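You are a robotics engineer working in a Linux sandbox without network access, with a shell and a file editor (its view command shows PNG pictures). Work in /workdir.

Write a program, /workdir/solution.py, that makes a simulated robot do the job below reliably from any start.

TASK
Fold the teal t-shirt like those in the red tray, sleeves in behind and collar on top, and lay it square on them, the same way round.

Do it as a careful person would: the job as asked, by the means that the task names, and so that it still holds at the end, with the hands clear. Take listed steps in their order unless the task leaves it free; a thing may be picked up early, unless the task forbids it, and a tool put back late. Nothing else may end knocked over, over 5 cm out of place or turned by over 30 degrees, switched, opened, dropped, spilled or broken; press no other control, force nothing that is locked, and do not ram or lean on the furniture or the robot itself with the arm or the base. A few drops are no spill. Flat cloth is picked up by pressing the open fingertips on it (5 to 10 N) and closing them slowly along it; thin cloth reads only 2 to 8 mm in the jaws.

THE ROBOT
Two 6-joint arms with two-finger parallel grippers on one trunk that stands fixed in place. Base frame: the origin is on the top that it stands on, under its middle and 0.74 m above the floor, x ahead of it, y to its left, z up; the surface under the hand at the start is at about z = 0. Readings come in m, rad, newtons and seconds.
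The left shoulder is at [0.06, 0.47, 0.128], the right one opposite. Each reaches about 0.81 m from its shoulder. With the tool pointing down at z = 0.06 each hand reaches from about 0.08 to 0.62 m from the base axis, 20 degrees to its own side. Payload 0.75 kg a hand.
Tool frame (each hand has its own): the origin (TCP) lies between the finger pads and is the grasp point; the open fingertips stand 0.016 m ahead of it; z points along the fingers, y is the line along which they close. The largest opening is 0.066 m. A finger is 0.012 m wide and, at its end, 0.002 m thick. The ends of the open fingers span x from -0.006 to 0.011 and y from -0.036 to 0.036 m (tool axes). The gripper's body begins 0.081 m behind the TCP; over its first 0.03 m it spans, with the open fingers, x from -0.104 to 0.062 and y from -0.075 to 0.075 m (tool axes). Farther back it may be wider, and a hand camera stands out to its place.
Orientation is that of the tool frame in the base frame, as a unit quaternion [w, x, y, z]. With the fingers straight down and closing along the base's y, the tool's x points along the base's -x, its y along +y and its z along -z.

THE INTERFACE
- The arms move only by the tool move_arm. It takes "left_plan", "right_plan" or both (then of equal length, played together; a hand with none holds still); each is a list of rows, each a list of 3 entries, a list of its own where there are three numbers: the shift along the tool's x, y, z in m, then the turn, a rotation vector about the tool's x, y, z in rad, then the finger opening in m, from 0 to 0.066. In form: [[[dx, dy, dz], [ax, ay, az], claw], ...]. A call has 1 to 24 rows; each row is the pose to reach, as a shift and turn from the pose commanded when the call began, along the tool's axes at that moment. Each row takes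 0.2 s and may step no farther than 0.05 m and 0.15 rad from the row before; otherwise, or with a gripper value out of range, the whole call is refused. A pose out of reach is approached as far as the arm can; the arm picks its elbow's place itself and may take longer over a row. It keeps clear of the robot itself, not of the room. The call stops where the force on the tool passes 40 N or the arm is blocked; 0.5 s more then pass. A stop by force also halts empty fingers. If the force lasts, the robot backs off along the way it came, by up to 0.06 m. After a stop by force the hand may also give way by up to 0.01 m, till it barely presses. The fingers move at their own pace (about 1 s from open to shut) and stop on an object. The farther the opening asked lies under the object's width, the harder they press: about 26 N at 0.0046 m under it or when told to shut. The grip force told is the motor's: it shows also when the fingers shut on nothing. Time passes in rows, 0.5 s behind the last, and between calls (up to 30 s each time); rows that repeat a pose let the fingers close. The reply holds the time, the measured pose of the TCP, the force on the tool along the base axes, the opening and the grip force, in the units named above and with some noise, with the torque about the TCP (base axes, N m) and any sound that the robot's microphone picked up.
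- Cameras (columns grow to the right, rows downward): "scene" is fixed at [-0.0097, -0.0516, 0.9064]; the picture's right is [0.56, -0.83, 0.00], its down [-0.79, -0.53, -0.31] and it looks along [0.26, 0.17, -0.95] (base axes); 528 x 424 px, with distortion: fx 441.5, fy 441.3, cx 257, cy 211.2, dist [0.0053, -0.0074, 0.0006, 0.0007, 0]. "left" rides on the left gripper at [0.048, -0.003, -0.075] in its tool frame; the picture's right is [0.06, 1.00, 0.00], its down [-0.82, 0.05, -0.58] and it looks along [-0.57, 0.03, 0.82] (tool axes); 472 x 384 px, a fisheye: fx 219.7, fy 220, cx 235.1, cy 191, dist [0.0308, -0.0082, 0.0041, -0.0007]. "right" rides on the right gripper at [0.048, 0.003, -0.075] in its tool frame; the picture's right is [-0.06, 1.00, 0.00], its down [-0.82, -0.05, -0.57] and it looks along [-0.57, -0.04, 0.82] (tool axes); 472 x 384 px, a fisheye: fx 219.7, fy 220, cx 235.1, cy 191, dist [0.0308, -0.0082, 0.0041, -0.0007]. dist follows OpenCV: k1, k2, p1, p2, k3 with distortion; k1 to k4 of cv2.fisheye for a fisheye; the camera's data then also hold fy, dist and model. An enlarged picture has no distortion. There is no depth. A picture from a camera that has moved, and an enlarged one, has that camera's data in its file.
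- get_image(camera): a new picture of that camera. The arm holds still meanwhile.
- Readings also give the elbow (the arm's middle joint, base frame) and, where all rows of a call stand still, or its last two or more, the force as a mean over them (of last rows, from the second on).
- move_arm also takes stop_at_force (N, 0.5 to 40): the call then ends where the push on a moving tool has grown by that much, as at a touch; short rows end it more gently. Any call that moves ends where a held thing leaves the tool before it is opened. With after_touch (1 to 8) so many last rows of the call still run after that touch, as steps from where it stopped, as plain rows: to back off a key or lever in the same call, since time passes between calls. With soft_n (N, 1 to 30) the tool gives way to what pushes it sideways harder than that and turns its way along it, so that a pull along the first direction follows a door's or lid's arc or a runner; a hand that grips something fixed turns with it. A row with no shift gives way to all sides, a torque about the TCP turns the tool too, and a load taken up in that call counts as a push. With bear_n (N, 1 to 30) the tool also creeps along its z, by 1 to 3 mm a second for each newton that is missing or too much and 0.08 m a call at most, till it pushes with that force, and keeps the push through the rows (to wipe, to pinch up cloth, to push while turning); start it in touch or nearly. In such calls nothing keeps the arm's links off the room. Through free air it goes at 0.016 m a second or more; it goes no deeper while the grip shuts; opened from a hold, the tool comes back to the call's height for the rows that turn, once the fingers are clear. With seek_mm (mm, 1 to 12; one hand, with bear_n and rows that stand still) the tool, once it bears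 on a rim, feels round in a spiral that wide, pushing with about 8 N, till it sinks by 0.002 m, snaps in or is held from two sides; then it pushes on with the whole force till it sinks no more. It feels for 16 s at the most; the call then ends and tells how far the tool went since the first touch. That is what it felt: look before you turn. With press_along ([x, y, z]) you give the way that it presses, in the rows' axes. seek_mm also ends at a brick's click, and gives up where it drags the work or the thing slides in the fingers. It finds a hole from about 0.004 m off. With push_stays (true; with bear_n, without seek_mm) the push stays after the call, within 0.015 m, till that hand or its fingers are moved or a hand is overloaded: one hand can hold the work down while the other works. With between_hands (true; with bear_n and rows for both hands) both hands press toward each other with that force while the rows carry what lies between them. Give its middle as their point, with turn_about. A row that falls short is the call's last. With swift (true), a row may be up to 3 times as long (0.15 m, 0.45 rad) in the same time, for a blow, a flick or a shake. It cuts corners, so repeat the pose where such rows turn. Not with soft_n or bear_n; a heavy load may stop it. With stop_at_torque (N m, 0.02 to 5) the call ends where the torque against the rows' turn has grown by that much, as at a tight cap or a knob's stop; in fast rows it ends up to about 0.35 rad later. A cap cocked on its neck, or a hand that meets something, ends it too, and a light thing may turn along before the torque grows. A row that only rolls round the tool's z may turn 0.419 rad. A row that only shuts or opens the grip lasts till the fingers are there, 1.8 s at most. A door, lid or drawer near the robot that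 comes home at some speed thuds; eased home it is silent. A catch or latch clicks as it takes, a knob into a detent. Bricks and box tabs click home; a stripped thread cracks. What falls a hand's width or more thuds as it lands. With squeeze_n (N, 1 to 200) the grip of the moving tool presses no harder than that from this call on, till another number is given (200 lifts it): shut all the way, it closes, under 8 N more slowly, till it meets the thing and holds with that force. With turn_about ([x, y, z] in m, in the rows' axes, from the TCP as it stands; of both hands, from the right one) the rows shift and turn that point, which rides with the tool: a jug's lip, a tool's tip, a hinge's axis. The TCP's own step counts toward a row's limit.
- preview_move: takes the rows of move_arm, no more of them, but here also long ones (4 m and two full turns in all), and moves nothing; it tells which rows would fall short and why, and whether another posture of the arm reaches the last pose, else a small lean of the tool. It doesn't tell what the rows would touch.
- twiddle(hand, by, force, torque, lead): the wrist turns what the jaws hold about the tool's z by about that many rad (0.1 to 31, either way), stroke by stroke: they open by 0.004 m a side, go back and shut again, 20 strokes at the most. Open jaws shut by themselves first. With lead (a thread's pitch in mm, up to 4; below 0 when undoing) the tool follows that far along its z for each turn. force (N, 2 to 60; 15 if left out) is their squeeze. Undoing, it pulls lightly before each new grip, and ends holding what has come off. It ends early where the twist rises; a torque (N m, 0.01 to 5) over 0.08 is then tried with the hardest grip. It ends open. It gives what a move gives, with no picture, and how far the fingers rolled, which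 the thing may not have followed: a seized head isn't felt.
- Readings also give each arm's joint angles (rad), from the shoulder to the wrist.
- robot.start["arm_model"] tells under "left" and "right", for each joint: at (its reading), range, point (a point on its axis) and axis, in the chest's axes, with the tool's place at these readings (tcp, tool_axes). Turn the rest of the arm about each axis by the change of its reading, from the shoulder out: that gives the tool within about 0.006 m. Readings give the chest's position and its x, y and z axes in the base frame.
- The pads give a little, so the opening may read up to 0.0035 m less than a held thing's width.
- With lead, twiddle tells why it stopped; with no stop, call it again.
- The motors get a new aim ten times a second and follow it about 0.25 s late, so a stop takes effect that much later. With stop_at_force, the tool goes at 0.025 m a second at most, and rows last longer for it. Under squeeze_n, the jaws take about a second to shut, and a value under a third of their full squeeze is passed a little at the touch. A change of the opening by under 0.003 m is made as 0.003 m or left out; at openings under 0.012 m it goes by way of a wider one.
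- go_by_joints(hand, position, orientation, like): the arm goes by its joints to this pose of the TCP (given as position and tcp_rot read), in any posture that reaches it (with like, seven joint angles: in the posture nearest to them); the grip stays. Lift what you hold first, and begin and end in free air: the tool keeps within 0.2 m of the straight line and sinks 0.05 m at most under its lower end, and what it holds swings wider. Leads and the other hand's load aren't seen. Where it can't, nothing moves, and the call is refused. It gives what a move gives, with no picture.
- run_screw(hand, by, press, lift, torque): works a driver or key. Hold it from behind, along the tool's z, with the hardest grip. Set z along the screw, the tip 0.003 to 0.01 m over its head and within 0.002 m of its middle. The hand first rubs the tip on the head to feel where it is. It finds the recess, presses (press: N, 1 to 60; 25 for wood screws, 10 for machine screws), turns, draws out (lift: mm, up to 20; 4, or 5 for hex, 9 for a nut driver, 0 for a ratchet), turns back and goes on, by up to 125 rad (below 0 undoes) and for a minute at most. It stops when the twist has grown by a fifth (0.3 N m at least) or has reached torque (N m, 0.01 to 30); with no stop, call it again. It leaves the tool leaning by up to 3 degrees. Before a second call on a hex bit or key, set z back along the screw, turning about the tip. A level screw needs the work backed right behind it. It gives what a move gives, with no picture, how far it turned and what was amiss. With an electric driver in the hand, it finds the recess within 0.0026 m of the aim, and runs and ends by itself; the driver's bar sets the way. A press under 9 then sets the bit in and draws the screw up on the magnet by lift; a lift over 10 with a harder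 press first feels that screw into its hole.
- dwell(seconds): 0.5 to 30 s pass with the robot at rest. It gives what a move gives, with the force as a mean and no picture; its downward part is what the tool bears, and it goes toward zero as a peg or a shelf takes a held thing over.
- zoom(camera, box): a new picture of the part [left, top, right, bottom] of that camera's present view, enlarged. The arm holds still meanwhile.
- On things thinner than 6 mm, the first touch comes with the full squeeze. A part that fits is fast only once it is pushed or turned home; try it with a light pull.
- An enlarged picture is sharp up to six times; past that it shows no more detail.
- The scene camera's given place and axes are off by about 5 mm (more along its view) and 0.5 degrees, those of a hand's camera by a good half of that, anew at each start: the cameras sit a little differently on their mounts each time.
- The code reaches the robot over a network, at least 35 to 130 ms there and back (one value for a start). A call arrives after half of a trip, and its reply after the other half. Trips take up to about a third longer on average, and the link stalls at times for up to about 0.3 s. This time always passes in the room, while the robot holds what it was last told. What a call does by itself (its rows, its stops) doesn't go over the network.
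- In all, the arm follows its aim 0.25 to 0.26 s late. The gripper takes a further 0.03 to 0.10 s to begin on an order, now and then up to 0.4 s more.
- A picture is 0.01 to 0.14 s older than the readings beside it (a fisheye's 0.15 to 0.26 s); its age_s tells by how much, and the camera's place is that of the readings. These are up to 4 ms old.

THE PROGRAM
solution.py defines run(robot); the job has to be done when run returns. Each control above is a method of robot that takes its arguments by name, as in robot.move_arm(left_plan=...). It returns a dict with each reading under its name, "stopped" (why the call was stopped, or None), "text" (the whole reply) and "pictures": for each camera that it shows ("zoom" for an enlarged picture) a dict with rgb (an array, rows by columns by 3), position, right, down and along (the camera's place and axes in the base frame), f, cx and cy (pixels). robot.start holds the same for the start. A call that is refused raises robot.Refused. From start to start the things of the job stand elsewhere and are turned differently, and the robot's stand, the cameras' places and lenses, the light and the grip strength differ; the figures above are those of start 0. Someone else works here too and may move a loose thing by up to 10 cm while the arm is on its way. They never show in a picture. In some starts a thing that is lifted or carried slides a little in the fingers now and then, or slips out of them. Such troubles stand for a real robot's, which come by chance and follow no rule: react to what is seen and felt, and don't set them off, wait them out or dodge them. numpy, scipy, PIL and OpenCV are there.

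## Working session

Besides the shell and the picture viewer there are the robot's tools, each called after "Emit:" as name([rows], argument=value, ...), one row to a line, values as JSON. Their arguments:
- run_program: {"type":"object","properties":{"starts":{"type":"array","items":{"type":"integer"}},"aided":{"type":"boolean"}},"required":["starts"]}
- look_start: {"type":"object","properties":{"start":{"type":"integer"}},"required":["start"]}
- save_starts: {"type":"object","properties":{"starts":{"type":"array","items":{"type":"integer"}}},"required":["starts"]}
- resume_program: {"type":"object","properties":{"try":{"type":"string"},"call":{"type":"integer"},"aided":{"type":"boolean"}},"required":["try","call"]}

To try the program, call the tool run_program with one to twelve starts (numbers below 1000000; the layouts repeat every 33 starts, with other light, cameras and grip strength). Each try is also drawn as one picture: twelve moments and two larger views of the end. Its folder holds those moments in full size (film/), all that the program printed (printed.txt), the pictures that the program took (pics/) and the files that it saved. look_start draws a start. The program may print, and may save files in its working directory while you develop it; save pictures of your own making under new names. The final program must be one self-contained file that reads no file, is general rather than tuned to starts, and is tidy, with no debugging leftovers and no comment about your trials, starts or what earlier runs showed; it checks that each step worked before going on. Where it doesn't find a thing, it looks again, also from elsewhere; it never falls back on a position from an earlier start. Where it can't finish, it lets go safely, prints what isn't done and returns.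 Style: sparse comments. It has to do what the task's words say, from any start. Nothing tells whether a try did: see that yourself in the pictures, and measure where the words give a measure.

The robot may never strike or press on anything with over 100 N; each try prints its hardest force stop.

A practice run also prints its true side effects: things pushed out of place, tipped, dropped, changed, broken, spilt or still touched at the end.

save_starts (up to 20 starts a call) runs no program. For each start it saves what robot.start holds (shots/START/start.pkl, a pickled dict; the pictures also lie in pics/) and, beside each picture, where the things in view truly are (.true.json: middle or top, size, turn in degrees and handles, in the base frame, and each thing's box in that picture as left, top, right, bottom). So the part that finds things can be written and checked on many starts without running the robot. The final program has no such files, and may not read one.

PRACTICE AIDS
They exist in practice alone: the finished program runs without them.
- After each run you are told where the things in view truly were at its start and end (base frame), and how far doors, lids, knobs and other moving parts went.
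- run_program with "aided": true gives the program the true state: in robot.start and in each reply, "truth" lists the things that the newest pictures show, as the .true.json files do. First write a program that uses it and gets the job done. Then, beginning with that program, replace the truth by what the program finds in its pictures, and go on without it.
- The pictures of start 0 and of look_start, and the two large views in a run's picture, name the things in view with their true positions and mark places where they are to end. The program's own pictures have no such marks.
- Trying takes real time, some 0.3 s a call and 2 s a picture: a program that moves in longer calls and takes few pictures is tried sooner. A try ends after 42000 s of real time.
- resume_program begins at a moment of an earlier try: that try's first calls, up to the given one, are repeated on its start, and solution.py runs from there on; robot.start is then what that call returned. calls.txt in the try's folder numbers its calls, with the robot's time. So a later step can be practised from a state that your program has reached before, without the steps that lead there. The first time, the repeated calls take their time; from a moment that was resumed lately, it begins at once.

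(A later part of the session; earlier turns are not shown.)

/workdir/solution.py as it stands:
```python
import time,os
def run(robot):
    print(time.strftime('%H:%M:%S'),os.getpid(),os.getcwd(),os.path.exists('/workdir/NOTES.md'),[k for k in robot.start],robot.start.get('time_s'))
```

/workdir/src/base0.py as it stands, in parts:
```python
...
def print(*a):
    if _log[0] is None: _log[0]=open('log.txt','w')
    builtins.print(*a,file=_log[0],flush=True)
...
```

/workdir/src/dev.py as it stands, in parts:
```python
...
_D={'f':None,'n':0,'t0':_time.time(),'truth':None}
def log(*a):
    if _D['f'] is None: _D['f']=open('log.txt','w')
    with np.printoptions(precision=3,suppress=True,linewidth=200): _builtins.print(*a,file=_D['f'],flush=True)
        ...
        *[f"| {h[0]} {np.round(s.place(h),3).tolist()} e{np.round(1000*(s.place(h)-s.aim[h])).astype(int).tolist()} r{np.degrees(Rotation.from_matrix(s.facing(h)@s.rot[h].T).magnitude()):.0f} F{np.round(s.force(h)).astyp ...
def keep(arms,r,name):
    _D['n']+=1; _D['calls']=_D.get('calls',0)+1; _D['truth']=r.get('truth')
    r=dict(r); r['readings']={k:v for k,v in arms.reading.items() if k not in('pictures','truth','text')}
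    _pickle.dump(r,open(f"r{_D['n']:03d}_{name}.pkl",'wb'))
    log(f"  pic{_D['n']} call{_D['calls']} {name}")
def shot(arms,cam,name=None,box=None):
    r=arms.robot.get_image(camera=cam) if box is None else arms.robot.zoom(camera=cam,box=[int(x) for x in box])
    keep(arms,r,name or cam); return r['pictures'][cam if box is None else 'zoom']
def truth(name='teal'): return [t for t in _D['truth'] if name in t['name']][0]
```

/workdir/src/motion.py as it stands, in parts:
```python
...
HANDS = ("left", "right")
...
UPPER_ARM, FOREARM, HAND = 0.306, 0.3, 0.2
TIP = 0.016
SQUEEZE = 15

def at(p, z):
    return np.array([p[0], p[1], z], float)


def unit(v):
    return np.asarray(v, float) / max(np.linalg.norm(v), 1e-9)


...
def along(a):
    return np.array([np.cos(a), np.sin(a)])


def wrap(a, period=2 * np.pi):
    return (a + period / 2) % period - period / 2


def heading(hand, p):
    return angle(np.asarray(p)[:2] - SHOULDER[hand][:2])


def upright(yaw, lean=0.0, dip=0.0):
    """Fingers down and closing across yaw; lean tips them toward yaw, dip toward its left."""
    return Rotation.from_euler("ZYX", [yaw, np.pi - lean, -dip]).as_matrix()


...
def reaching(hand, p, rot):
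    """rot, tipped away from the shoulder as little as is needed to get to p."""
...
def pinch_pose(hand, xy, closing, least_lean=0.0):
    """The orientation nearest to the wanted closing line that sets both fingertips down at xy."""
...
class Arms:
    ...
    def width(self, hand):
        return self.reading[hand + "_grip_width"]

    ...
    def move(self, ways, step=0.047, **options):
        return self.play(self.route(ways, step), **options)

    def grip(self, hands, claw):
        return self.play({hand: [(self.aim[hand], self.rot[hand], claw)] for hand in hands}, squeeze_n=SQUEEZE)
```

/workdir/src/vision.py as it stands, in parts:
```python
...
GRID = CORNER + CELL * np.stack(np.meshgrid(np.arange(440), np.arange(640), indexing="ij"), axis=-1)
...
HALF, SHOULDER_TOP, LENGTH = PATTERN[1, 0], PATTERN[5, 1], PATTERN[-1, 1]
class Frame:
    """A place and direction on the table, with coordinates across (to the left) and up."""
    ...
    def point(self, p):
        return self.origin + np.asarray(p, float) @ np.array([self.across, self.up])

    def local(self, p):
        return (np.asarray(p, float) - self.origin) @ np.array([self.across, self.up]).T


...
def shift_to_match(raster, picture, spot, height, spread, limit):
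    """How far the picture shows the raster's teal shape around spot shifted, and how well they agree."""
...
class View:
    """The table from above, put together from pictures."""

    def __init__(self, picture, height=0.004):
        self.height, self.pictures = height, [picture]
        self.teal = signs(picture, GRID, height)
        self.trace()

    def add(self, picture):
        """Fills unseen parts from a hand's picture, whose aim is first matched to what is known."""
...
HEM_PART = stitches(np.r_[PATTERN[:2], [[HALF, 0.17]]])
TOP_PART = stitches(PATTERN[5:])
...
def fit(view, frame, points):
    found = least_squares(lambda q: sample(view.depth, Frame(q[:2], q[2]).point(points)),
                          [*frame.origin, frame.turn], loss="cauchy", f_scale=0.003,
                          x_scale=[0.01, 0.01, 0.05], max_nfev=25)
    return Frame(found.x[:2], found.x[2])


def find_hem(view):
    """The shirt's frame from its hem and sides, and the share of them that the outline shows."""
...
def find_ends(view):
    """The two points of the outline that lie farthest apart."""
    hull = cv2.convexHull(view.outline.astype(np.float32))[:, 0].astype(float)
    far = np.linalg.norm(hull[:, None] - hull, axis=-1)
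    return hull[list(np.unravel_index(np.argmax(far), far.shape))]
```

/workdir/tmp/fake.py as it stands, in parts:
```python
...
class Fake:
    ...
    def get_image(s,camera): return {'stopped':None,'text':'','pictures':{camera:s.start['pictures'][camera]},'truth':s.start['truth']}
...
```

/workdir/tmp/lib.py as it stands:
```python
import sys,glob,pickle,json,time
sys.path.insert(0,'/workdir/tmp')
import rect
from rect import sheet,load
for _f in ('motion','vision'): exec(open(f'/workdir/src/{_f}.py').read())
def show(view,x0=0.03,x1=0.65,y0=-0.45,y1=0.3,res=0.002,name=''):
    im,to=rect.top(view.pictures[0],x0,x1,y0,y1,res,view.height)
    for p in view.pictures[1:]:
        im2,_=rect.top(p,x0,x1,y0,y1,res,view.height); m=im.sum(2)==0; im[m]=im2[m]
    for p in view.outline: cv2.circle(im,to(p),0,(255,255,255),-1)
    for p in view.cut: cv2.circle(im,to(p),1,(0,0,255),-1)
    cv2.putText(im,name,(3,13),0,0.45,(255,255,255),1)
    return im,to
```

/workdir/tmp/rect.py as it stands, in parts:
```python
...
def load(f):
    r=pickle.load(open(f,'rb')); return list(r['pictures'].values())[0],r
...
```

View /workdir/tmp/v.png

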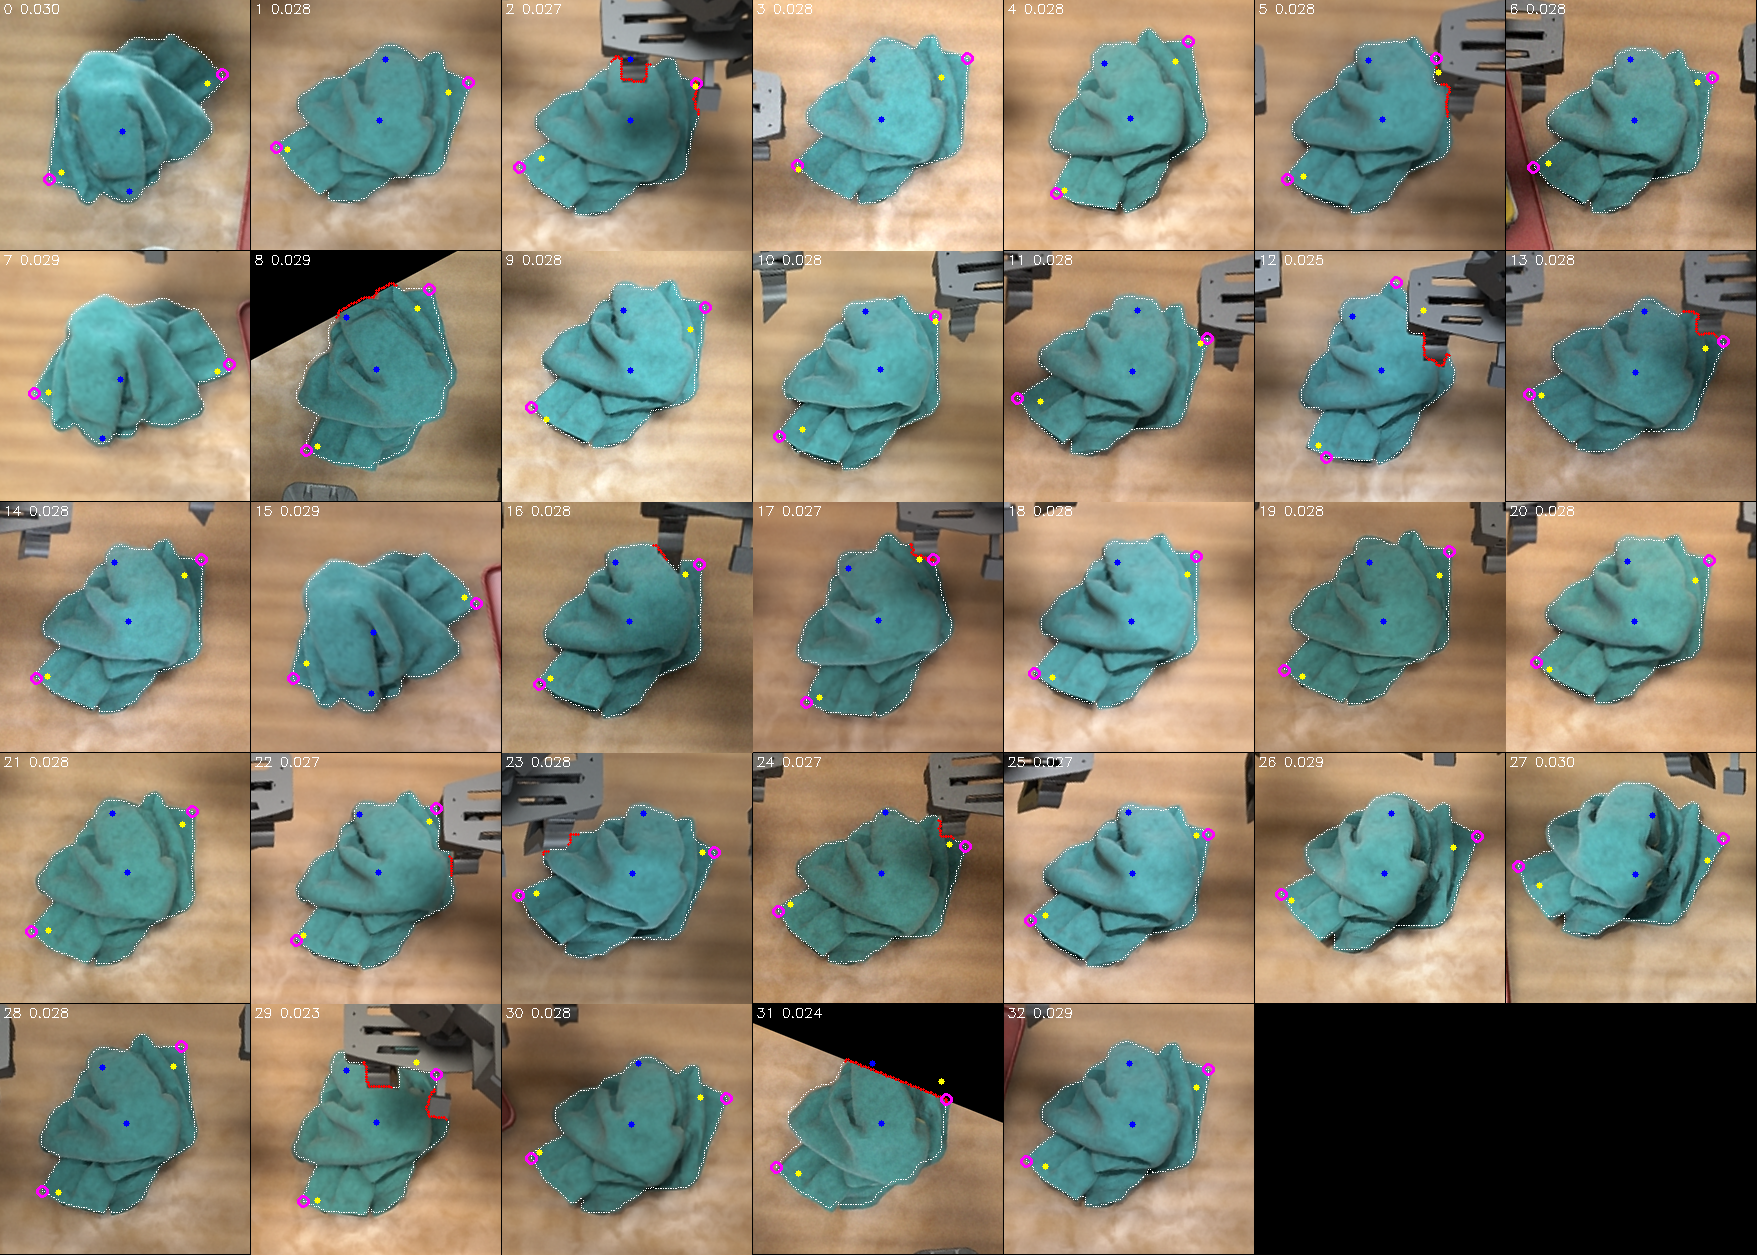

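```bash
cd /workdir && cat >> src/vision.py <<'E'


def beyond(frame, size, points):
    """How far the points lie outside the rectangle of that size around the frame's origin."""
    return (np.abs(frame.local(points)) - np.asarray(size) / 2).max(axis=-1)


def rectangle(outline, turn):
    """The rectangle that most of the outline follows: its middle's frame, and its width and length."""
    span = np.percentile(Frame((0, 0), turn).local(outline), [5, 95], axis=0)
    guess = [*Frame((0, 0), turn).point(span.mean(axis=0)), turn, *(span[1] - span[0])]
    q = least_squares(lambda q: beyond(Frame(q[:2], q[2]), q[3:], outline), guess, loss="soft_l1",
                      f_scale=0.004, x_scale=[0.01, 0.01, 0.05, 0.01, 0.01], max_nfev=40).x
    return Frame(q[:2], q[2]), q[3:]
E
python3 - <<'E'
s=open('/workdir/src/motion.py').read()
s=s.replace("TIP = 0.016\n","TIP = np.array([0.004, 0, 0.016])\n")
open('/workdir/src/motion.py','w').write(s)
E
cat > src/hands.py <<'E'


SIDE = {"left": 1, "right": -1}
PARK = {"left": (0.25, 0.48, 0.2), "right": (0.25, -0.52, 0.2)}


class Setback(Exception):
    pass


class Hands(Arms):
    def picture(self, camera):
        return shot(self, camera)  #DEV
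        return self.robot.get_image(camera=camera)["pictures"][camera]

    def rise(self, hand, height):
        return at(self.aim[hand], max(self.aim[hand][2], height)), None, None

    def park(self, hands=HANDS):
        away = [hand for hand in hands if np.linalg.norm(self.aim[hand] - PARK[hand]) > 0.02]
        if away:
            self.move({hand: [self.rise(hand, 0.13), (PARK[hand], upright(0), None)] for hand in away})

    def peer(self, hand, spot, height=0.3):
        """A picture from the hand's camera, looking down on spot past the fingers."""
        yaw = heading(hand, spot)
        place = at(spot - 0.01 * along(yaw), height)
        rot = reaching(hand, place, upright(yaw))
        place[:2] -= height * rot[:2, 2] / -rot[2, 2] * 0.6
        self.move({hand: [self.rise(hand, 0.15), (place, upright(yaw), 0.05)]})
        return self.picture(hand)

    def survey(self, height=0.004):
        self.park()
        view = View(self.picture("scene"), height)
        for _ in range(3):
            if len(view.cut) < 8:
                break
            spot = view.cut[np.argmin(np.linalg.norm(view.cut - view.cut.mean(axis=0), axis=1))]
            spot = spot + 0.03 * unit(spot - GRID[view.shape].mean(axis=0))
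            hand = "left" if spot[1] > 0 else "right"
            self.park([other for other in HANDS if other != hand])
            view.add(self.peer(hand, spot))
        return view

    def pinch(self, view, spots, opening, floor=0.0, clear=0.08, lean=0.0):
        """Pinches the cloth at each hand's (spot, closing line), aiming by the hands' cameras."""
        rots = {hand: pinch_pose(hand, *spots[hand], lean) for hand in spots}
        if any(rot is None for rot in rots.values()):
            raise Setback("the cloth is out of reach")
        self.park([hand for hand in HANDS if hand not in spots])
        tips = {hand: spots[hand][0] for hand in spots}

        def tcp(hand, height):
            return at(tips[hand], floor + height) - rots[hand] @ TIP

        self.move({hand: [self.rise(hand, floor + clear + 0.02), (tcp(hand, clear), rots[hand], opening),
                          (tcp(hand, 0.022 + view.height - floor), None, None)] for hand in spots})
        for hand in spots:
            shift, agreement = shift_to_match(view.sign, self.picture(hand), tips[hand], view.height, 0.022, 0.036)
            log('  aim', hand, tips[hand], shift, round(float(agreement), 2))  #DEV
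            if agreement < 0.55:
                raise Setback("the cloth is not where it was seen")
            # The soft joints trail sideways as they did on the way, and give outward under the press.
            out, lag = along(heading(hand, tips[hand])), (self.place(hand) - self.aim[hand])[:2]
            tips[hand] = tips[hand] + shift - 0.6 * (lag - out * (lag @ out)) - 0.004 * out
        self.move({hand: [(tcp(hand, 0.012), None, None), (tcp(hand, -0.005), None, None)] for hand in spots}, step=0.015)
        light = [hand for hand in spots if self.place(hand)[2] - self.aim[hand][2] < 0.0065]
        if light:
            self.move({hand: [(tcp(hand, -0.009), None, None)] for hand in light})
        for hand in spots: shot(self, hand, 'press')  #DEV
        self.grip(spots, 0.0)
        return {hand: self.place(hand)[:2] + (rots[hand] @ TIP)[:2] - spots[hand][0] for hand in spots}

    def holding(self, hands):
        return all(0.0008 < self.width(hand) for hand in hands)

    def carry(self, ways, step=0.047):
        """Moves the fingertips through (place, orientation) with the cloth in them."""
        rows = {}
        for hand, way in ways.items():
            rot, rows[hand] = self.rot[hand], []
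            for place, turn in way:
                rot = rot if turn is None else turn
                rows[hand].append((place - reaching(hand, place - rot @ TIP, rot) @ TIP, rot, None))
        if not self.move(rows, step) or not self.holding(ways):
            raise Setback("the cloth slipped")

    def tip(self, hand):
        return self.aim[hand] + self.rot[hand] @ TIP

    def release(self, hands, opening=0.024):
        self.grip(hands, opening)
E
cat > exp/e6.py <<'E'


FOLD=0.094
def arc(start, end, rise, low):
    return [at(start + (end - start) * (1 - np.cos(t)) / 2, low * t / np.pi + rise * np.sin(t))
            for t in np.linspace(0, np.pi, 9)[1:]]
def square_to(turn): return wrap(turn,np.pi)
def abreast(frame,gap,way,yaw=None):
    yaw=square_to(frame.turn) if yaw is None else yaw; left=along(yaw+np.pi/2)
    return {h:[(at(frame.point((0,u))+SIDE[h]*gap/2*left,z),upright(yaw)) for u,z in way] for h in HANDS}
def inward(view,p,r=0.04):
    near=GRID[view.shape]; near=near[np.linalg.norm(near-p,axis=1)<r]; return unit(near.mean(0)-p)
def look(A,name,h=0.004):
    view=A.survey(h); log('LOOK',name,round(view.area,4),len(view.pictures),truth()); keep(A,{'pictures':{'scene':{k:v for k,v in view.pictures[0].items() if k!='masks'}},'truth':_D['truth']},'V'+name); _D['calls']-=1; return view
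def spread(A,view,lay):
    ends=sorted(find_ends(view),key=lambda p:-p[1]); sp={}
    for h,p in zip(HANDS,ends):
        n=inward(view,p); sp[h]=(p+0.02*n,np.array([-n[1],n[0]]))
    A.pinch(view,sp,0.04,clear=0.13,lean=0.15)
    gap=np.linalg.norm(ends[0]-ends[1]); top=Frame(lay.point((0,0.33)),lay.turn)
    A.carry(abreast(top,gap,[(-0.16,0.18),(-0.2,0.33)]))
    while gap<0.45:
        gap+=0.02; A.carry(abreast(top,gap,[(-0.2,0.33)]))
        lag=np.linalg.norm(A.aim['left']-A.aim['right'])-np.linalg.norm(A.place('left')-A.place('right')); log('  gap',gap,lag)
        if lag>0.016: break
    A.carry(abreast(top,gap-0.025,[(-0.27,0.295),(-0.19,0.185),(0.02,0.014)]))
    A.release(HANDS,0.04)
def corner(view,frame,s):
    l=frame.local(view.outline); return view.outline[np.argmax(s*l[:,0]-l[:,1])]
def hem_lay(A,view,frame,lay):
    bite=0.018; sp={}
    for s in(1,-1):
        c=frame.local(corner(view,frame,s)); u=frame.local(view.edge(frame.point((c[0]-s*0.02,0.05)),-frame.up))[1]+0.008
        e=view.edge(frame.point((s*0.1,u+0.005)),s*frame.across)
        sp['left' if s*frame.across[1]>0 else 'right']=(e-0.005*frame.up-s*frame.across*(bite-0.013),frame.across)
    A.pinch(view,sp,0.026)
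    gap=2*HALF-2*bite+0.008
    A.carry(abreast(lay,gap,[(0.18,0.2),(0.3,0.475),(0.44,0.445),(0.4,0.345),(0.24,0.155),(0.08,0.035),(0.008,0.008)]))
    A.release(HANDS)
BITE=0.016; OP=0.026
def flap_spots(view,frame,s,what):
    if what=='hem':
        c=frame.local(corner(view,frame,s)); e=frame.local(view.edge(frame.point((c[0]-s*0.04,c[1]+0.015)),s*frame.across)); m=HALF-BITE; u=0.015
    else:
        e=frame.local(view.edge(frame.point((s*0.1,0.305)),s*frame.across)); m=abs(e[0])-BITE; u=0.305
    return frame.point((e[0]-s*(BITE-OP/2),e[1])),frame.point((s*(2*FOLD-m+0.012),u))
def flap(A,view,frame,s,items):
    P={h:flap_spots(view,frame,s,w) for h,w in items.items()}
    off=A.pinch(view,{h:(P[h][0],frame.across) for h in P},OP); log('  flap',s,items,P,off)
    A.carry({h:[(p,None) for p in arc(A.tip(h)[:2],P[h][1]+off[h],0.3*np.linalg.norm(P[h][0]-P[h][1])+0.005,0.014)] for h in P},step=0.035)
    A.release(P,0.02)
def refit(view,frame):
    f=fit(view,frame,np.r_[HEM_PART,TOP_PART]); log('  frame',f.origin,np.degrees(f.turn),'edges',np.array([[f.local(view.edge(f.point((0,u)),s*f.across))[0] for u in(0.02,0.1,0.2,0.3,0.38)] for s in(1,-1)])); return f
def run(robot):
    A=Hands(robot); T=robot.start['truth']; _D['truth']=T
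    side,final,how={0.257:('S2','hem2','hang'),0.306:('S1','top2','drag'),0.348:('two','top2','hang'),0.351:('two','hem1','hang'),0.323:('S2','top1','drag'),0.324:('S1','hem2','hang')}[T[0]['centre'][0]]
    log(side,final,how)
    try: go(A,side,final,how)
    except Setback as e:
        log('SETBACK',e,A.reading['text']); print('setback',e); A.grip(HANDS,0.04); look(A,'fail')
def go(A,side,final,how):
    view=look(A,'heap',0.008); pile=[t for t in A.robot.start['truth']+_D['truth'] if 'yellow' in t['name']][0]
    pile=Frame(pile['centre'][:2],np.radians(pile['yaw']+90))
    edge=pile.point([[i*0.1225,j*0.145] for i in(-1,1) for j in(-1,1)])[:,1].min()
    lay=Frame((0.11,np.clip(edge-0.25,-0.16,-0.07)),0.)
    spread(A,view,lay); view=look(A,'s1'); frame,share=find_hem(view); log('hem',share)
    if share<0.7: raise Setback('no hem')
    hem_lay(A,view,frame,lay); view=look(A,'s2'); frame,share=find_hem(view); log('hem',share)
    if share<0.7: raise Setback('no hem')
    frame=refit(view,frame)
    for s,h,o in((1,'left','right'),(-1,'right','left')):
        if side=='two': steps=[{h:'sleeve',o:'hem'},{h:'hem'}]
        elif side=='S1': steps=[{h:'sleeve'},{h:'hem'}]
        else: steps=[{h:'hem'},{h:'sleeve'}]
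        for i,st in enumerate(steps):
            if st=={h:'hem'} and s*frame.local(corner(view,frame,s))[0]<FOLD+0.02: continue
            try: flap(A,view,frame,s,st)
            except Setback as e: log('SETBACK',e); A.release(st)
            view=look(A,f'f{h[0]}{i}'); frame=refit(view,frame)
    view=View(view.pictures[0],0.008) if len(view.pictures)==1 else view
    mid,(w,l)=rectangle(view.outline,frame.turn); log('strip',mid.origin,np.degrees(mid.turn),w,l)
    fold=l/2-0.222
    if final in('hem2','hem1'):
        vs={'left':w/2-0.025,'right':0.025-w/2} if final=='hem2' else {'right':0.}
        E={h:mid.local(view.edge(mid.point((v,0)),-mid.up)) for h,v in vs.items()}
        off=A.pinch(view,{h:(mid.point(E[h]+[0,0.004]),mid.up) for h in E},0.032,lean=0.6 if final=='hem2' else 0)
        end={h:mid.point((E[h][0],2*fold-(E[h][1]+0.02)-0.015)) for h in E}
    else:
        vs={'left':w/2-0.018,'right':0.018-w/2} if final=='top2' else {'right':0.}
        E={h:mid.local(view.edge(mid.point((v,0)),mid.up)) for h,v in vs.items()}
        off=A.pinch(view,{h:(mid.point(E[h]-[0,0.003]),mid.up) for h in E},0.026,lean=0.6 if final=='top2' else 0)
        end={h:mid.point((E[h][0],2*fold-(E[h][1]-0.016)+0.015)) for h in E}
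    R={h:upright(mid.turn-SIDE[h]*np.pi/2,0.6 if len(E)==2 else 0.1) for h in E}
    A.carry({h:[(p,R[h] if i>2 else None) for i,p in enumerate(arc(A.tip(h)[:2],end[h]+off[h],0.13,0.022))] for h in E},step=0.04)
    log(A.reading['text'][:300])
    A.release(E,0.022); view=look(A,'bundle',0.012)
    mid,(w,l)=rectangle(view.outline,mid.turn); log('bundle',mid.origin,np.degrees(mid.turn),w,l)
    pile=[t for t in A.robot.start['truth']+_D['truth'] if 'yellow' in t['name']][-1]; pile=Frame(pile['centre'][:2],np.radians(pile['yaw']+90)); H=0.046
    if how=='hang':
        d=-mid.up if final[:3]=='hem' else mid.up
        e=view.edge(mid.origin,d); off=A.pinch(view,{'left':(e-0.008*d,d)},0.044)['left']
        lean=np.arccos(-A.rot['left'][2,2]); R=upright(pile.turn+np.pi/2,lean); P=lambda u,z:at(pile.point((0,u)),z)
        A.carry({'left':[(at(e-0.05*d,0.1),None),(at(e-0.15*d,0.25),None),(at(e-0.15*d,0.33),None)]}); shot(A,'scene','air')
        A.carry({'left':[(P(0.15,0.33),R),(P(0.06,H+0.21),None)]}); shot(A,'scene','air')
        A.carry({'left':[(P(-0.01,H+0.14),None),(P(-0.07,H+0.06),None),(P(-0.104,H+0.014),None)]},step=0.03)
    else:
        d=mid.across; e=view.edge(mid.origin,d); off=A.pinch(view,{'left':(e-0.01*d,d)},0.05)['left']
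        R=upright(pile.turn-np.pi,0); P=lambda v,z:at(pile.point((-v,0)),z)
        A.carry({'left':[(at(e+0.01*d,0.05),None),(P(-0.15,0.14),R),(P(-0.05,0.15),None)]},step=0.03); shot(A,'scene','air')
        A.carry({'left':[(P(0.04,H+0.06),None),(P(0.084,H+0.014),None)]},step=0.03)
    A.release(['left'],0.035); A.move({'left':[A.rise('left',0.16)]}); A.peer('left',pile.origin); A.park(); look(A,'end',0.06)
E
cat > build.sh <<'E'
#!/bin/bash
cd /workdir; cat src/motion.py src/dev.py src/vision.py src/hands.py "$@" > solution.py
E
chmod +x build.sh; ./build.sh exp/e6.py
python3 - <<'E'
exec(open('/workdir/tmp/lib.py').read())
# test the hover match on saved press pictures
for s in (1,2,14,18,21,30):
    V=View(load(glob.glob(f'/workdir/runs/008_start{s}/r*_s1.pkl')[0])[0])
    for h in HANDS:
        c,r=load(glob.glob(f'/workdir/runs/008_start{s}/r*_press_{h}.pkl')[0]); p=np.array(r['readings'][h+'_position'][:2]); t=time.time()
        print(s,h,shift_to_match(V.sign,c,p,0.004,0.022,0.036),round(time.time()-t,3))
E
```

```text
1 left (array([0.   , 0.006]), np.float32(0.82202613)) 0.012
1 right (array([0.002, 0.006]), np.float32(0.8486165)) 0.01
2 left (array([ 0.002, -0.016]), np.float32(0.7669408)) 0.01
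2 right (array([ 0.008, -0.01 ]), np.float32(0.82287)) 0.009
14 left (array([-0.004, -0.004]), np.float32(0.9241531)) 0.01
14 right (array([0.002, 0.008]), np.float32(0.75772804)) 0.01
18 left (array([-0.008, -0.002]), np.float32(0.89057946)) 0.011
18 right (array([-0.008, -0.01 ]), np.float32(0.9411357)) 0.008
21 left (array([-0.006, -0.012]), np.float32(0.6531175)) 0.009
21 right (array([ 0.002, -0.004]), np.float32(0.8715856)) 0.009
30 left (array([0.016, 0.02 ]), np.float32(0.924976)) 0.008
30 right (array([0.01, 0.01]), np.float32(0.8590248)) 0.008
```

```bash
cd /workdir && cat > tmp/fake.py <<'E'
# kinematic stand-in: checks code paths and row limits only
import sys,pickle,json,numpy as np,os,cv2,time
from scipy.spatial.transform import Rotation as Rot
class Refused(Exception): pass
PAT=np.array([[0,0],[0.158,0],[0.159,0.255],[0.204,0.252],[0.245,0.336],[0.128,0.397],[0.06,0.424],[0.05,0.436],[0.025,0.427],[0,0.425]]); PAT=np.r_[PAT,PAT[::-1]*[-1,1]]
_g=np.stack(np.meshgrid(np.arange(-.25,.25,.0015),np.arange(0,.44,.0015)),-1).reshape(-1,2)
MAT=_g[[cv2.pointPolygonTest(PAT.astype(np.float32),tuple(map(float,p)),False)>=0 for p in _g]]
def rays(c):
    h,w=c['rgb'].shape[:2]; u,v=np.meshgrid(np.arange(w),np.arange(h)); x=(u-c['cx'])/c['f']; y=(v-c['cy'])/c['f']
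    if c.get('model')=='fisheye':
        r=np.hypot(x,y)+1e-9; t=r/(1+0.025*r*r); return np.stack([np.sin(t)*x/r,np.sin(t)*y/r,np.cos(t)],-1)
    return np.stack([x,y,1+0*x],-1)
class Fake:
    Refused=Refused
    def __init__(s,n):
        s.start=pickle.load(open(f'/workdir/shots/{n}/start.pkl','rb')); T=s.start['truth']=json.load(open(f'/workdir/shots/{n}/pics/000_scene.true.json'))['things']; s.r=dict(s.start)
        s.pile=[t for t in T if 'yellow' in t['name']][0]; a,b=np.array(T[0]['own_corners'])[2:,:2]; d=(b-a)/np.linalg.norm(b-a); n_=np.array([-d[1],d[0]])
        m=_g-[0,.22]; m=m[abs(m[:,0])/.125+abs(m[:,1])/.11<1]; s.P=(a+b)/2+m[:,:1]*d+m[:,1:]*n_; s.z=0.004; s.held={}; s.top=0; s.cam={}; s.sun=None; s.flipped=a[1]<b[1]
        for h in('left','right'):
            c=s.start['pictures'][h]; R=s.R(h); s.cam[h]=(R.inv().apply(c['position']-s.r[h+'_position']),R.inv().apply([c['right'],c['down'],c['along']]))
        s.short=[]
    def R(s,h): q=s.r[h+'_tcp_rot']; return Rot.from_quat(list(q[1:])+[q[0]])
    def tip(s,h): return np.array(s.r[h+'_position'])+s.R(h).apply([0,0,.016])
    def move_arm(s,left_plan=None,right_plan=None,**kw):
        r=dict(s.r); k=3 if kw.get('swift') else 1; let={}
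        for h,pl in (('left',left_plan),('right',right_plan)):
            if pl is None: continue
            assert 1<=len(pl)<=24
            R=s.R(h); p0=np.zeros(3); R0=Rot.identity(); P0=np.array(r[h+'_position'])
            for d,a,g in pl:
                assert np.linalg.norm(np.array(d)-p0)<=0.05*k,(d,p0); assert (R0.inv()*Rot.from_rotvec(a)).magnitude()<=0.15*k; assert 0<=g<=0.066
                p0=np.array(d); R0=Rot.from_rotvec(a); p=P0+R.apply(p0)
                w=p-0.2*(R*R0).apply([0,0,1])-[0.06,0.47*(1 if h=='left' else -1),0.128]
                if not 0.14<np.linalg.norm(w)<0.595: s.short.append((h,np.round(p,2).tolist()))
                if h in s.held: s.top=max(s.top,p[2])
            r[h+'_position']=list(p); q=(R*R0).as_quat(); r[h+'_tcp_rot']=[q[3],*q[:3]]; r[h+'_grip_width']=max(g,0.004); n=len(pl)
            s.r=r
            if g==0 and h not in s.held: s.held[h]=(s.tip(h)[:2],s.R(h)); s.top=0
            if g>0.01 and h in s.held: let[h]=s.held.pop(h)
        if let: s.lay(let)
        r['time_s']+=n*0.2+0.6+(2 if 'squeeze_n' in kw else 0); s.r=r; return r
    def lay(s,let):
        a=np.mean([p for p,_ in let.values()],0); b=np.mean([s.tip(h)[:2] for h in let],0)
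        if len(let)==2 and s.top>0.28:
            v=s.tip('left')[:2]-s.tip('right')[:2]; v/=np.linalg.norm(v); u=np.array([v[1],-v[0]]); m=MAT.copy(); sun=None
            if s.top<0.42:
                m[:,1]=-abs(m[:,1]-.3)-.01; u=u*np.sign(b[0]-.3); sun=np.array([0,-.025])
            else: u=u*np.sign(.33-b[0]); m[:,1]-=0.008
            s.P=b+m[:,:1]*v+m[:,1:]*u; s.sun=None if sun is None else b+sun[1]*u
        elif len(let)==1 and np.linalg.norm(b-s.pile['centre'][:2])<0.14 and s.tip(list(let)[0])[2]>0.04:
            t=np.radians(s.pile['yaw']); m=_g[(abs(_g[:,0])<.095)&(_g[:,1]<.23)]-[0.004,.11]
            s.P=s.pile['centre'][:2]+m@np.array([[np.cos(t),np.sin(t)],[-np.sin(t),np.cos(t)]]); s.z=0.06
        elif np.linalg.norm(b-a)>0.02:
            d=(b-a)/np.linalg.norm(b-a); t=(s.P-(a+b)/2)@d; s.P=s.P-2*np.minimum(t,0)[:,None]*d
    def render(s,c):
        D=rays(c)@np.array([c['right'],c['down'],c['along']]); im=np.zeros(D.shape,np.uint8); im[:]=(190,150,110)
        hit=lambda z:(c['position']+D*((z-c['position'][2])/np.minimum(D[...,2],-1e-3))[...,None])[...,:2]
        t=np.radians(s.pile['yaw']); A=np.array([[np.cos(t),np.sin(t)],[-np.sin(t),np.cos(t)]])
        for z,w,l,col in((.012,.245,.29,(160,80,75)),(.044,.189,.229,(220,190,70))):
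            im[(abs((hit(z)-s.pile['centre'][:2])@A.T)<[w/2,l/2]).all(-1)]=col
        M=np.zeros((600,800),np.uint8); I=np.clip(np.round((s.P+[.2,.8])/.002).astype(int),0,[599,799]); M[I[:,0],I[:,1]]=1; M=cv2.morphologyEx(M,cv2.MORPH_CLOSE,np.ones((3,3)))
        I=np.clip(np.round((hit(s.z)+[.2,.8])/.002),0,[599,799]).astype(int); im[M[I[...,0],I[...,1]]>0]=(80,160,160)
        if s.sun is not None: im[np.linalg.norm(hit(s.z)-s.sun,axis=-1)<0.015]=(230,220,120)
        return dict(c,rgb=im)
    def get_image(s,camera):
        c=dict(s.start['pictures'][camera]); c.pop('masks',None)
        if camera!='scene':
            R=s.R(camera); c['position']=s.r[camera+'_position']+R.apply(s.cam[camera][0]); c['right'],c['down'],c['along']=R.apply(s.cam[camera][1])
        return {'stopped':None,'text':'','pictures':{camera:s.render(c)},'truth':s.start['truth']}
    def zoom(s,camera,box): r=s.get_image(camera); r['pictures']['zoom']=r['pictures'].pop(camera); return r
    def dwell(s,seconds): return s.r
if __name__=='__main__':
    sys.path.insert(0,'/workdir'); import solution,shutil
    for n in sys.argv[1:]:
        shutil.rmtree(f'/tmp/fk/{n}',ignore_errors=True); os.makedirs(f'/tmp/fk/{n}'); os.chdir(f'/tmp/fk/{n}')
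        if hasattr(solution,'_D'): solution._D.update(f=None,n=0,calls=0)
        f=Fake(int(n)); solution.run(f); print(n,'ok',round(f.r['time_s']),'short:',f.short[:2],len(f.short))
E
python3 - <<'E'
s=open('/workdir/src/dev.py').read()
s=s.replace("r=dict(r); r['readings']","r=dict(r); r['pictures']={k:{a:b for a,b in p.items() if a!='masks'} for k,p in r['pictures'].items()}; r['readings']")
s=s.replace("def keep(arms","    if L['stopped'] or any(np.linalg.norm(s.place(h)-s.aim[h])>0.022 for h in part): log('   TEXT',L['text'].split('time_s')[0][:400],L['text'][-300:].replace(chr(10),' '))\ndef keep(arms")
s=s.replace("def truth(name='teal'): return [t for t in _D['truth'] if name in t['name']][0]","def truth(name='teal'): return ([t for t in _D['truth'] or [] if name in t['name']]+[None])[0]")
open('/workdir/src/dev.py','w').write(s)
E
./build.sh exp/e6.py; time python3 tmp/fake.py 9 17 29 23 4 28; grep -h "strip\|bundle \|SETB" /tmp/fk/*/log.txt | cut -c1-150
```

```text
9 ok 155 short: [] 0
17 ok 121 short: [] 0
29 ok 134 short: [] 0
23 ok 131 short: [] 0
4 ok 150 short: [] 0
28 ok 139 short: [] 0
strip [ 0.325 -0.074] -0.007504524321494429 0.2157852637172466 0.42259877467281987
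LOOK bundle 0.0465 1 {'name': 'teal t-shirt', 'centre': [0.306, -0.056, 0.032], 'corners': [[0.216, 0.034, 0.008], [0.197, -0.054, 0.002], [0.41, -0.1
bundle [ 0.218 -0.074] -0.02675202798374324 0.21564069253756815 0.2111899862435813
strip [ 0.325 -0.066] -0.19783587494946137 0.21111894220626112 0.4222560993727244
LOOK bundle 0.0502 1 {'name': 'teal t-shirt', 'centre': [0.351, 0.033, 0.032], 'corners': [[0.34, 0.16, 0.008], [0.269, 0.104, 0.002], [0.391, -0.083,
bundle [ 0.415 -0.065] -0.0667285705224267 0.20988928262514764 0.23767439949375635
strip [ 0.326 -0.068] 0.14775918942113536 0.21626399217392983 0.42105766297876224
LOOK bundle 0.0516 1 {'name': 'teal t-shirt', 'centre': [0.324, 0.049, 0.032], 'corners': [[0.244, 0.148, 0.008], [0.216, 0.062, 0.002], [0.421, -0.02
bundle [ 0.416 -0.068] 0.20708372523158183 0.21505493004602563 0.23849636418324088
strip [ 0.327 -0.07 ] 0.08624334082947312 0.21374489276440617 0.42249246781201677
LOOK bundle 0.0463 1 {'name': 'teal t-shirt', 'centre': [0.348, -0.016, 0.032], 'corners': [[0.257, 0.073, 0.008], [0.24, -0.015, 0.002], [0.453, -0.0
bundle [ 0.221 -0.07 ] 0.34760929973828675 0.21444292052344463 0.2116867836215814
strip [ 0.326 -0.159] -0.6692463303699357 0.21998937868351176 0.4227712164788736
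LOOK bundle 0.0473 1 {'name': 'teal t-shirt', 'centre': [0.323, -0.081, 0.032], 'corners': [[0.24, 0.016, 0.008], [0.215, -0.071, 0.002], [0.422, -0.1
bundle [ 0.218 -0.158] -0.5430470963684512 0.21932721553658785 0.21143282873806868
strip [ 0.325 -0.066] 0.49762402614158824 0.21358975729529045 0.422388743842738
LOOK bundle 0.0514 1 {'name': 'teal t-shirt', 'centre': [0.257, -0.011, 0.032], 'corners': [[0.207, 0.106, 0.008], [0.157, 0.031, 0.002], [0.33, -0.11
bundle [ 0.414 -0.064] 0.5806893494652738 0.2149261134447221 0.2379344455711201
real	0m21.711s
user	0m20.021s
sys	0m1.913s
```

Emit:
run_program(starts=[9,17,29,23,4,28], aided=true)

```text
start 9: the program ran to its end; ended at 145 s after 104 calls; force stops 0; side effects: none; picture: runs/011_start9/film.png
truly, at the start (base frame, m): teal t-shirt middle [0.257, -0.011, 0.032], its own corners (two of the hem, then the upper outer ends) [[0.336, -0.006, 0.001], [0.264, -0.015, 0.001], [0.206, 0.086, 0.001], [0.313, -0.087, 0.001]], the middle of its top edge [0.173, 0.01, 0.005], 20% lying open; folded yellow t-shirt middle [0.355, 0.313, 0.035], turned 94.0 degrees; folded white t-shirt middle [0.355, 0.308, 0.014], turned 91.0 degrees; red linen tray middle [0.358, 0.31, 0.007], turned 93.0 degrees
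truly, at the end (base frame, m): teal t-shirt middle [0.353, 0.316, 0.068], its own corners (two of the hem, then the upper outer ends) [[0.319, 0.233, 0.048], [0.405, 0.405, 0.047], [0.229, 0.326, 0.061], [0.209, 0.3, 0.017]], the middle of its top edge [0.339, 0.329, 0.049], 23% lying open; folded yellow t-shirt middle [0.355, 0.313, 0.035], turned 94.0 degrees; folded white t-shirt middle [0.355, 0.308, 0.014], turned 91.0 degrees; red linen tray middle [0.358, 0.31, 0.007], turned 93.0 degrees

start 17: the program ran to its end; ended at 110 s after 78 calls; force stops 0; side effects: none; picture: runs/011_start17/film.png
truly, at the start (base frame, m): teal t-shirt middle [0.306, -0.056, 0.032], its own corners (two of the hem, then the upper outer ends) [[0.377, -0.02, 0.001], [0.314, -0.056, 0.001], [0.222, 0.015, 0.001], [0.387, -0.105, 0.001]], the middle of its top edge [0.22, -0.068, 0.005], 20% lying open; folded yellow t-shirt middle [0.318, 0.303, 0.035], turned 87.0 degrees; folded white t-shirt middle [0.32, 0.303, 0.014], turned 85.0 degrees; red linen tray middle [0.321, 0.3, 0.007], turned 86.0 degrees
truly, at the end (base frame, m): teal t-shirt middle [0.234, -0.052, 0.015], its own corners (two of the hem, then the upper outer ends) [[0.126, -0.139, 0.019], [0.108, 0.009, 0.018], [0.235, -0.012, 0.009], [0.239, -0.058, 0.007]], the middle of its top edge [0.177, 0.012, 0.031], 31% lying open; folded yellow t-shirt middle [0.318, 0.303, 0.035], turned 87.0 degrees; folded white t-shirt middle [0.32, 0.303, 0.014], turned 85.0 degrees; red linen tray middle [0.321, 0.3, 0.007], turned 86.0 degrees
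setback the cloth slipped

start 29: the program ran to its end; ended at 43 s after 38 calls; force stops 0; side effects: none; picture: runs/011_start29/film.png
truly, at the start (base frame, m): teal t-shirt middle [0.348, -0.016, 0.032], its own corners (two of the hem, then the upper outer ends) [[0.419, 0.02, 0.001], [0.356, -0.016, 0.001], [0.263, 0.055, 0.001], [0.429, -0.064, 0.001]], the middle of its top edge [0.262, -0.029, 0.005], 21% lying open; folded yellow t-shirt middle [0.375, 0.36, 0.035], turned 98.0 degrees; folded white t-shirt middle [0.375, 0.352, 0.014], turned 96.0 degrees; red linen tray middle [0.378, 0.358, 0.007], turned 97.0 degrees
truly, at the end (base frame, m): teal t-shirt middle [0.385, -0.074, 0.008], its own corners (two of the hem, then the upper outer ends) [[0.228, -0.246, 0.002], [0.26, 0.068, 0.002], [0.484, 0.154, 0.013], [0.444, -0.286, 0.013]], the middle of its top edge [0.378, -0.058, 0.016], 59% lying open; folded yellow t-shirt middle [0.375, 0.36, 0.035], turned 98.0 degrees; folded white t-shirt middle [0.375, 0.352, 0.014], turned 96.0 degrees; red linen tray middle [0.378, 0.358, 0.007], turned 97.0 degrees
setback the cloth slipped

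start 23: the program crashed; ended at 120 s after 84 calls; force stops 0; side effects: wash tee is still touched; picture: runs/011_start23/film.png
truly, at the start (base frame, m): teal t-shirt middle [0.351, 0.033, 0.032], its own corners (two of the hem, then the upper outer ends) [[0.429, 0.014, 0.001], [0.357, 0.027, 0.001], [0.333, 0.142, 0.001], [0.382, -0.057, 0.001]], the middle of its top edge [0.278, 0.079, 0.005], 21% lying open; folded yellow t-shirt middle [0.337, 0.394, 0.035], turned 110.0 degrees; folded white t-shirt middle [0.339, 0.389, 0.014], turned 108.0 degrees; red linen tray middle [0.341, 0.392, 0.007], turned 109.0 degrees
truly, at the end (base frame, m): teal t-shirt middle [0.325, -0.083, 0.12], its own corners (two of the hem, then the upper outer ends) [[0.37, -0.053, 0.195], [0.343, -0.074, 0.174], [0.317, -0.03, 0.029], [0.356, -0.147, 0.02]], the middle of its top edge [0.327, -0.089, 0.004], 13% lying open
solution.py:587: RuntimeWarning: invalid value encountered in arccos
  lean=np.arccos(-A.rot['left'][2,2]); R=upright(pile.turn+np.pi/2,lean); P=lambda u,z:at(pile.point((0,u)),z)
  r = _umath_linalg.det(a, signature=signature)
Traceback (most recent call last):
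  File "solution.py", line 543, in run
    try: go(A,side,final,how)
         ~~^^^^^^^^^^^^^^^^^^
  File "solution.py", line 589, in go
    A.carry({'left':[(P(0.15,0.33),R),(P(0.06,H+0.21),None)]}); shot(A,'scene','air')
    ~~~~~~~^^^^^^^^^^^^^^^^^^^^^^^^^^^^^^^^^^^^^^^^^^^^^^^^^^^
  File "solution.py", line 478, in carry
    if not self.move(rows, step) or not self.holding(ways):
           ~~~~~~~~~^^^^^^^^^^^^
  File "solution.py", line 146, in move
    return self.play(self.route(ways, step), **options)
                     ~~~~~~~~~~^^^^^^^^^^^^
  File "solution.py", line 129, in route
    p, turn = np.asarray(p, float), Rotation.from_matrix(last[1].T @ rot).as_rotvec()
                                    ~~~~~~~~~~~~~~~~~~~~^^^^^^^^^^^^^^^^^
  File "scipy/spatial/transform/_rotation.pyx", line 1159, in scipy.spatial.transform._rotation.Rotation.from_matrix
numpy.linalg.LinAlgError: SVD did not converge

start 4: the program ran to its end; ended at 121 s after 83 calls; force stops 0; side effects: none; picture: runs/011_start4/film.png
truly, at the start (base frame, m): teal t-shirt middle [0.323, -0.081, 0.032], its own corners (two of the hem, then the upper outer ends) [[0.397, -0.051, 0.001], [0.331, -0.082, 0.001], [0.245, -0.003, 0.001], [0.4, -0.136, 0.001]], the middle of its top edge [0.236, -0.086, 0.005], 20% lying open; folded yellow t-shirt middle [0.39, 0.221, 0.035], turned 94.0 degrees; folded white t-shirt middle [0.39, 0.216, 0.014], turned 91.0 degrees; red linen tray middle [0.393, 0.218, 0.007], turned 93.0 degrees
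truly, at the end (base frame, m): teal t-shirt middle [0.329, -0.128, 0.009], its own corners (two of the hem, then the upper outer ends) [[0.109, -0.21, 0.02], [0.134, -0.059, 0.011], [0.446, -0.065, 0.017], [0.415, -0.116, 0.018]], the middle of its top edge [0.522, -0.107, 0.002], 56% lying open; folded yellow t-shirt middle [0.39, 0.221, 0.035], turned 94.0 degrees; folded white t-shirt middle [0.39, 0.216, 0.014], turned 91.0 degrees; red linen tray middle [0.393, 0.218, 0.007], turned 93.0 degrees
setback the cloth slipped

start 28: the program ran to its end; ended at 61 s after 41 calls; force stops 0; side effects: none; picture: runs/011_start28/film.png
truly, at the start (base frame, m): teal t-shirt middle [0.324, 0.049, 0.032], its own corners (two of the hem, then the upper outer ends) [[0.398, 0.077, 0.001], [0.331, 0.048, 0.001], [0.248, 0.129, 0.001], [0.399, -0.008, 0.001]], the middle of its top edge [0.237, 0.046, 0.005], 21% lying open; folded yellow t-shirt middle [0.425, 0.376, 0.035], turned 67.0 degrees; folded white t-shirt middle [0.427, 0.367, 0.014], turned 65.0 degrees; red linen tray middle [0.426, 0.372, 0.007], turned 66.0 degrees
truly, at the end (base frame, m): teal t-shirt middle [0.382, -0.224, 0.016], its own corners (two of the hem, then the upper outer ends) [[0.107, -0.206, 0.011], [0.387, -0.219, 0.002], [0.421, -0.105, 0.009], [0.393, -0.328, 0.013]], the middle of its top edge [0.502, -0.31, 0.01], 35% lying open; folded yellow t-shirt middle [0.425, 0.376, 0.035], turned 67.0 degrees; folded white t-shirt middle [0.427, 0.367, 0.014], turned 65.0 degrees; red linen tray middle [0.426, 0.372, 0.007], turned 66.0 degrees
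setback the cloth slipped
```

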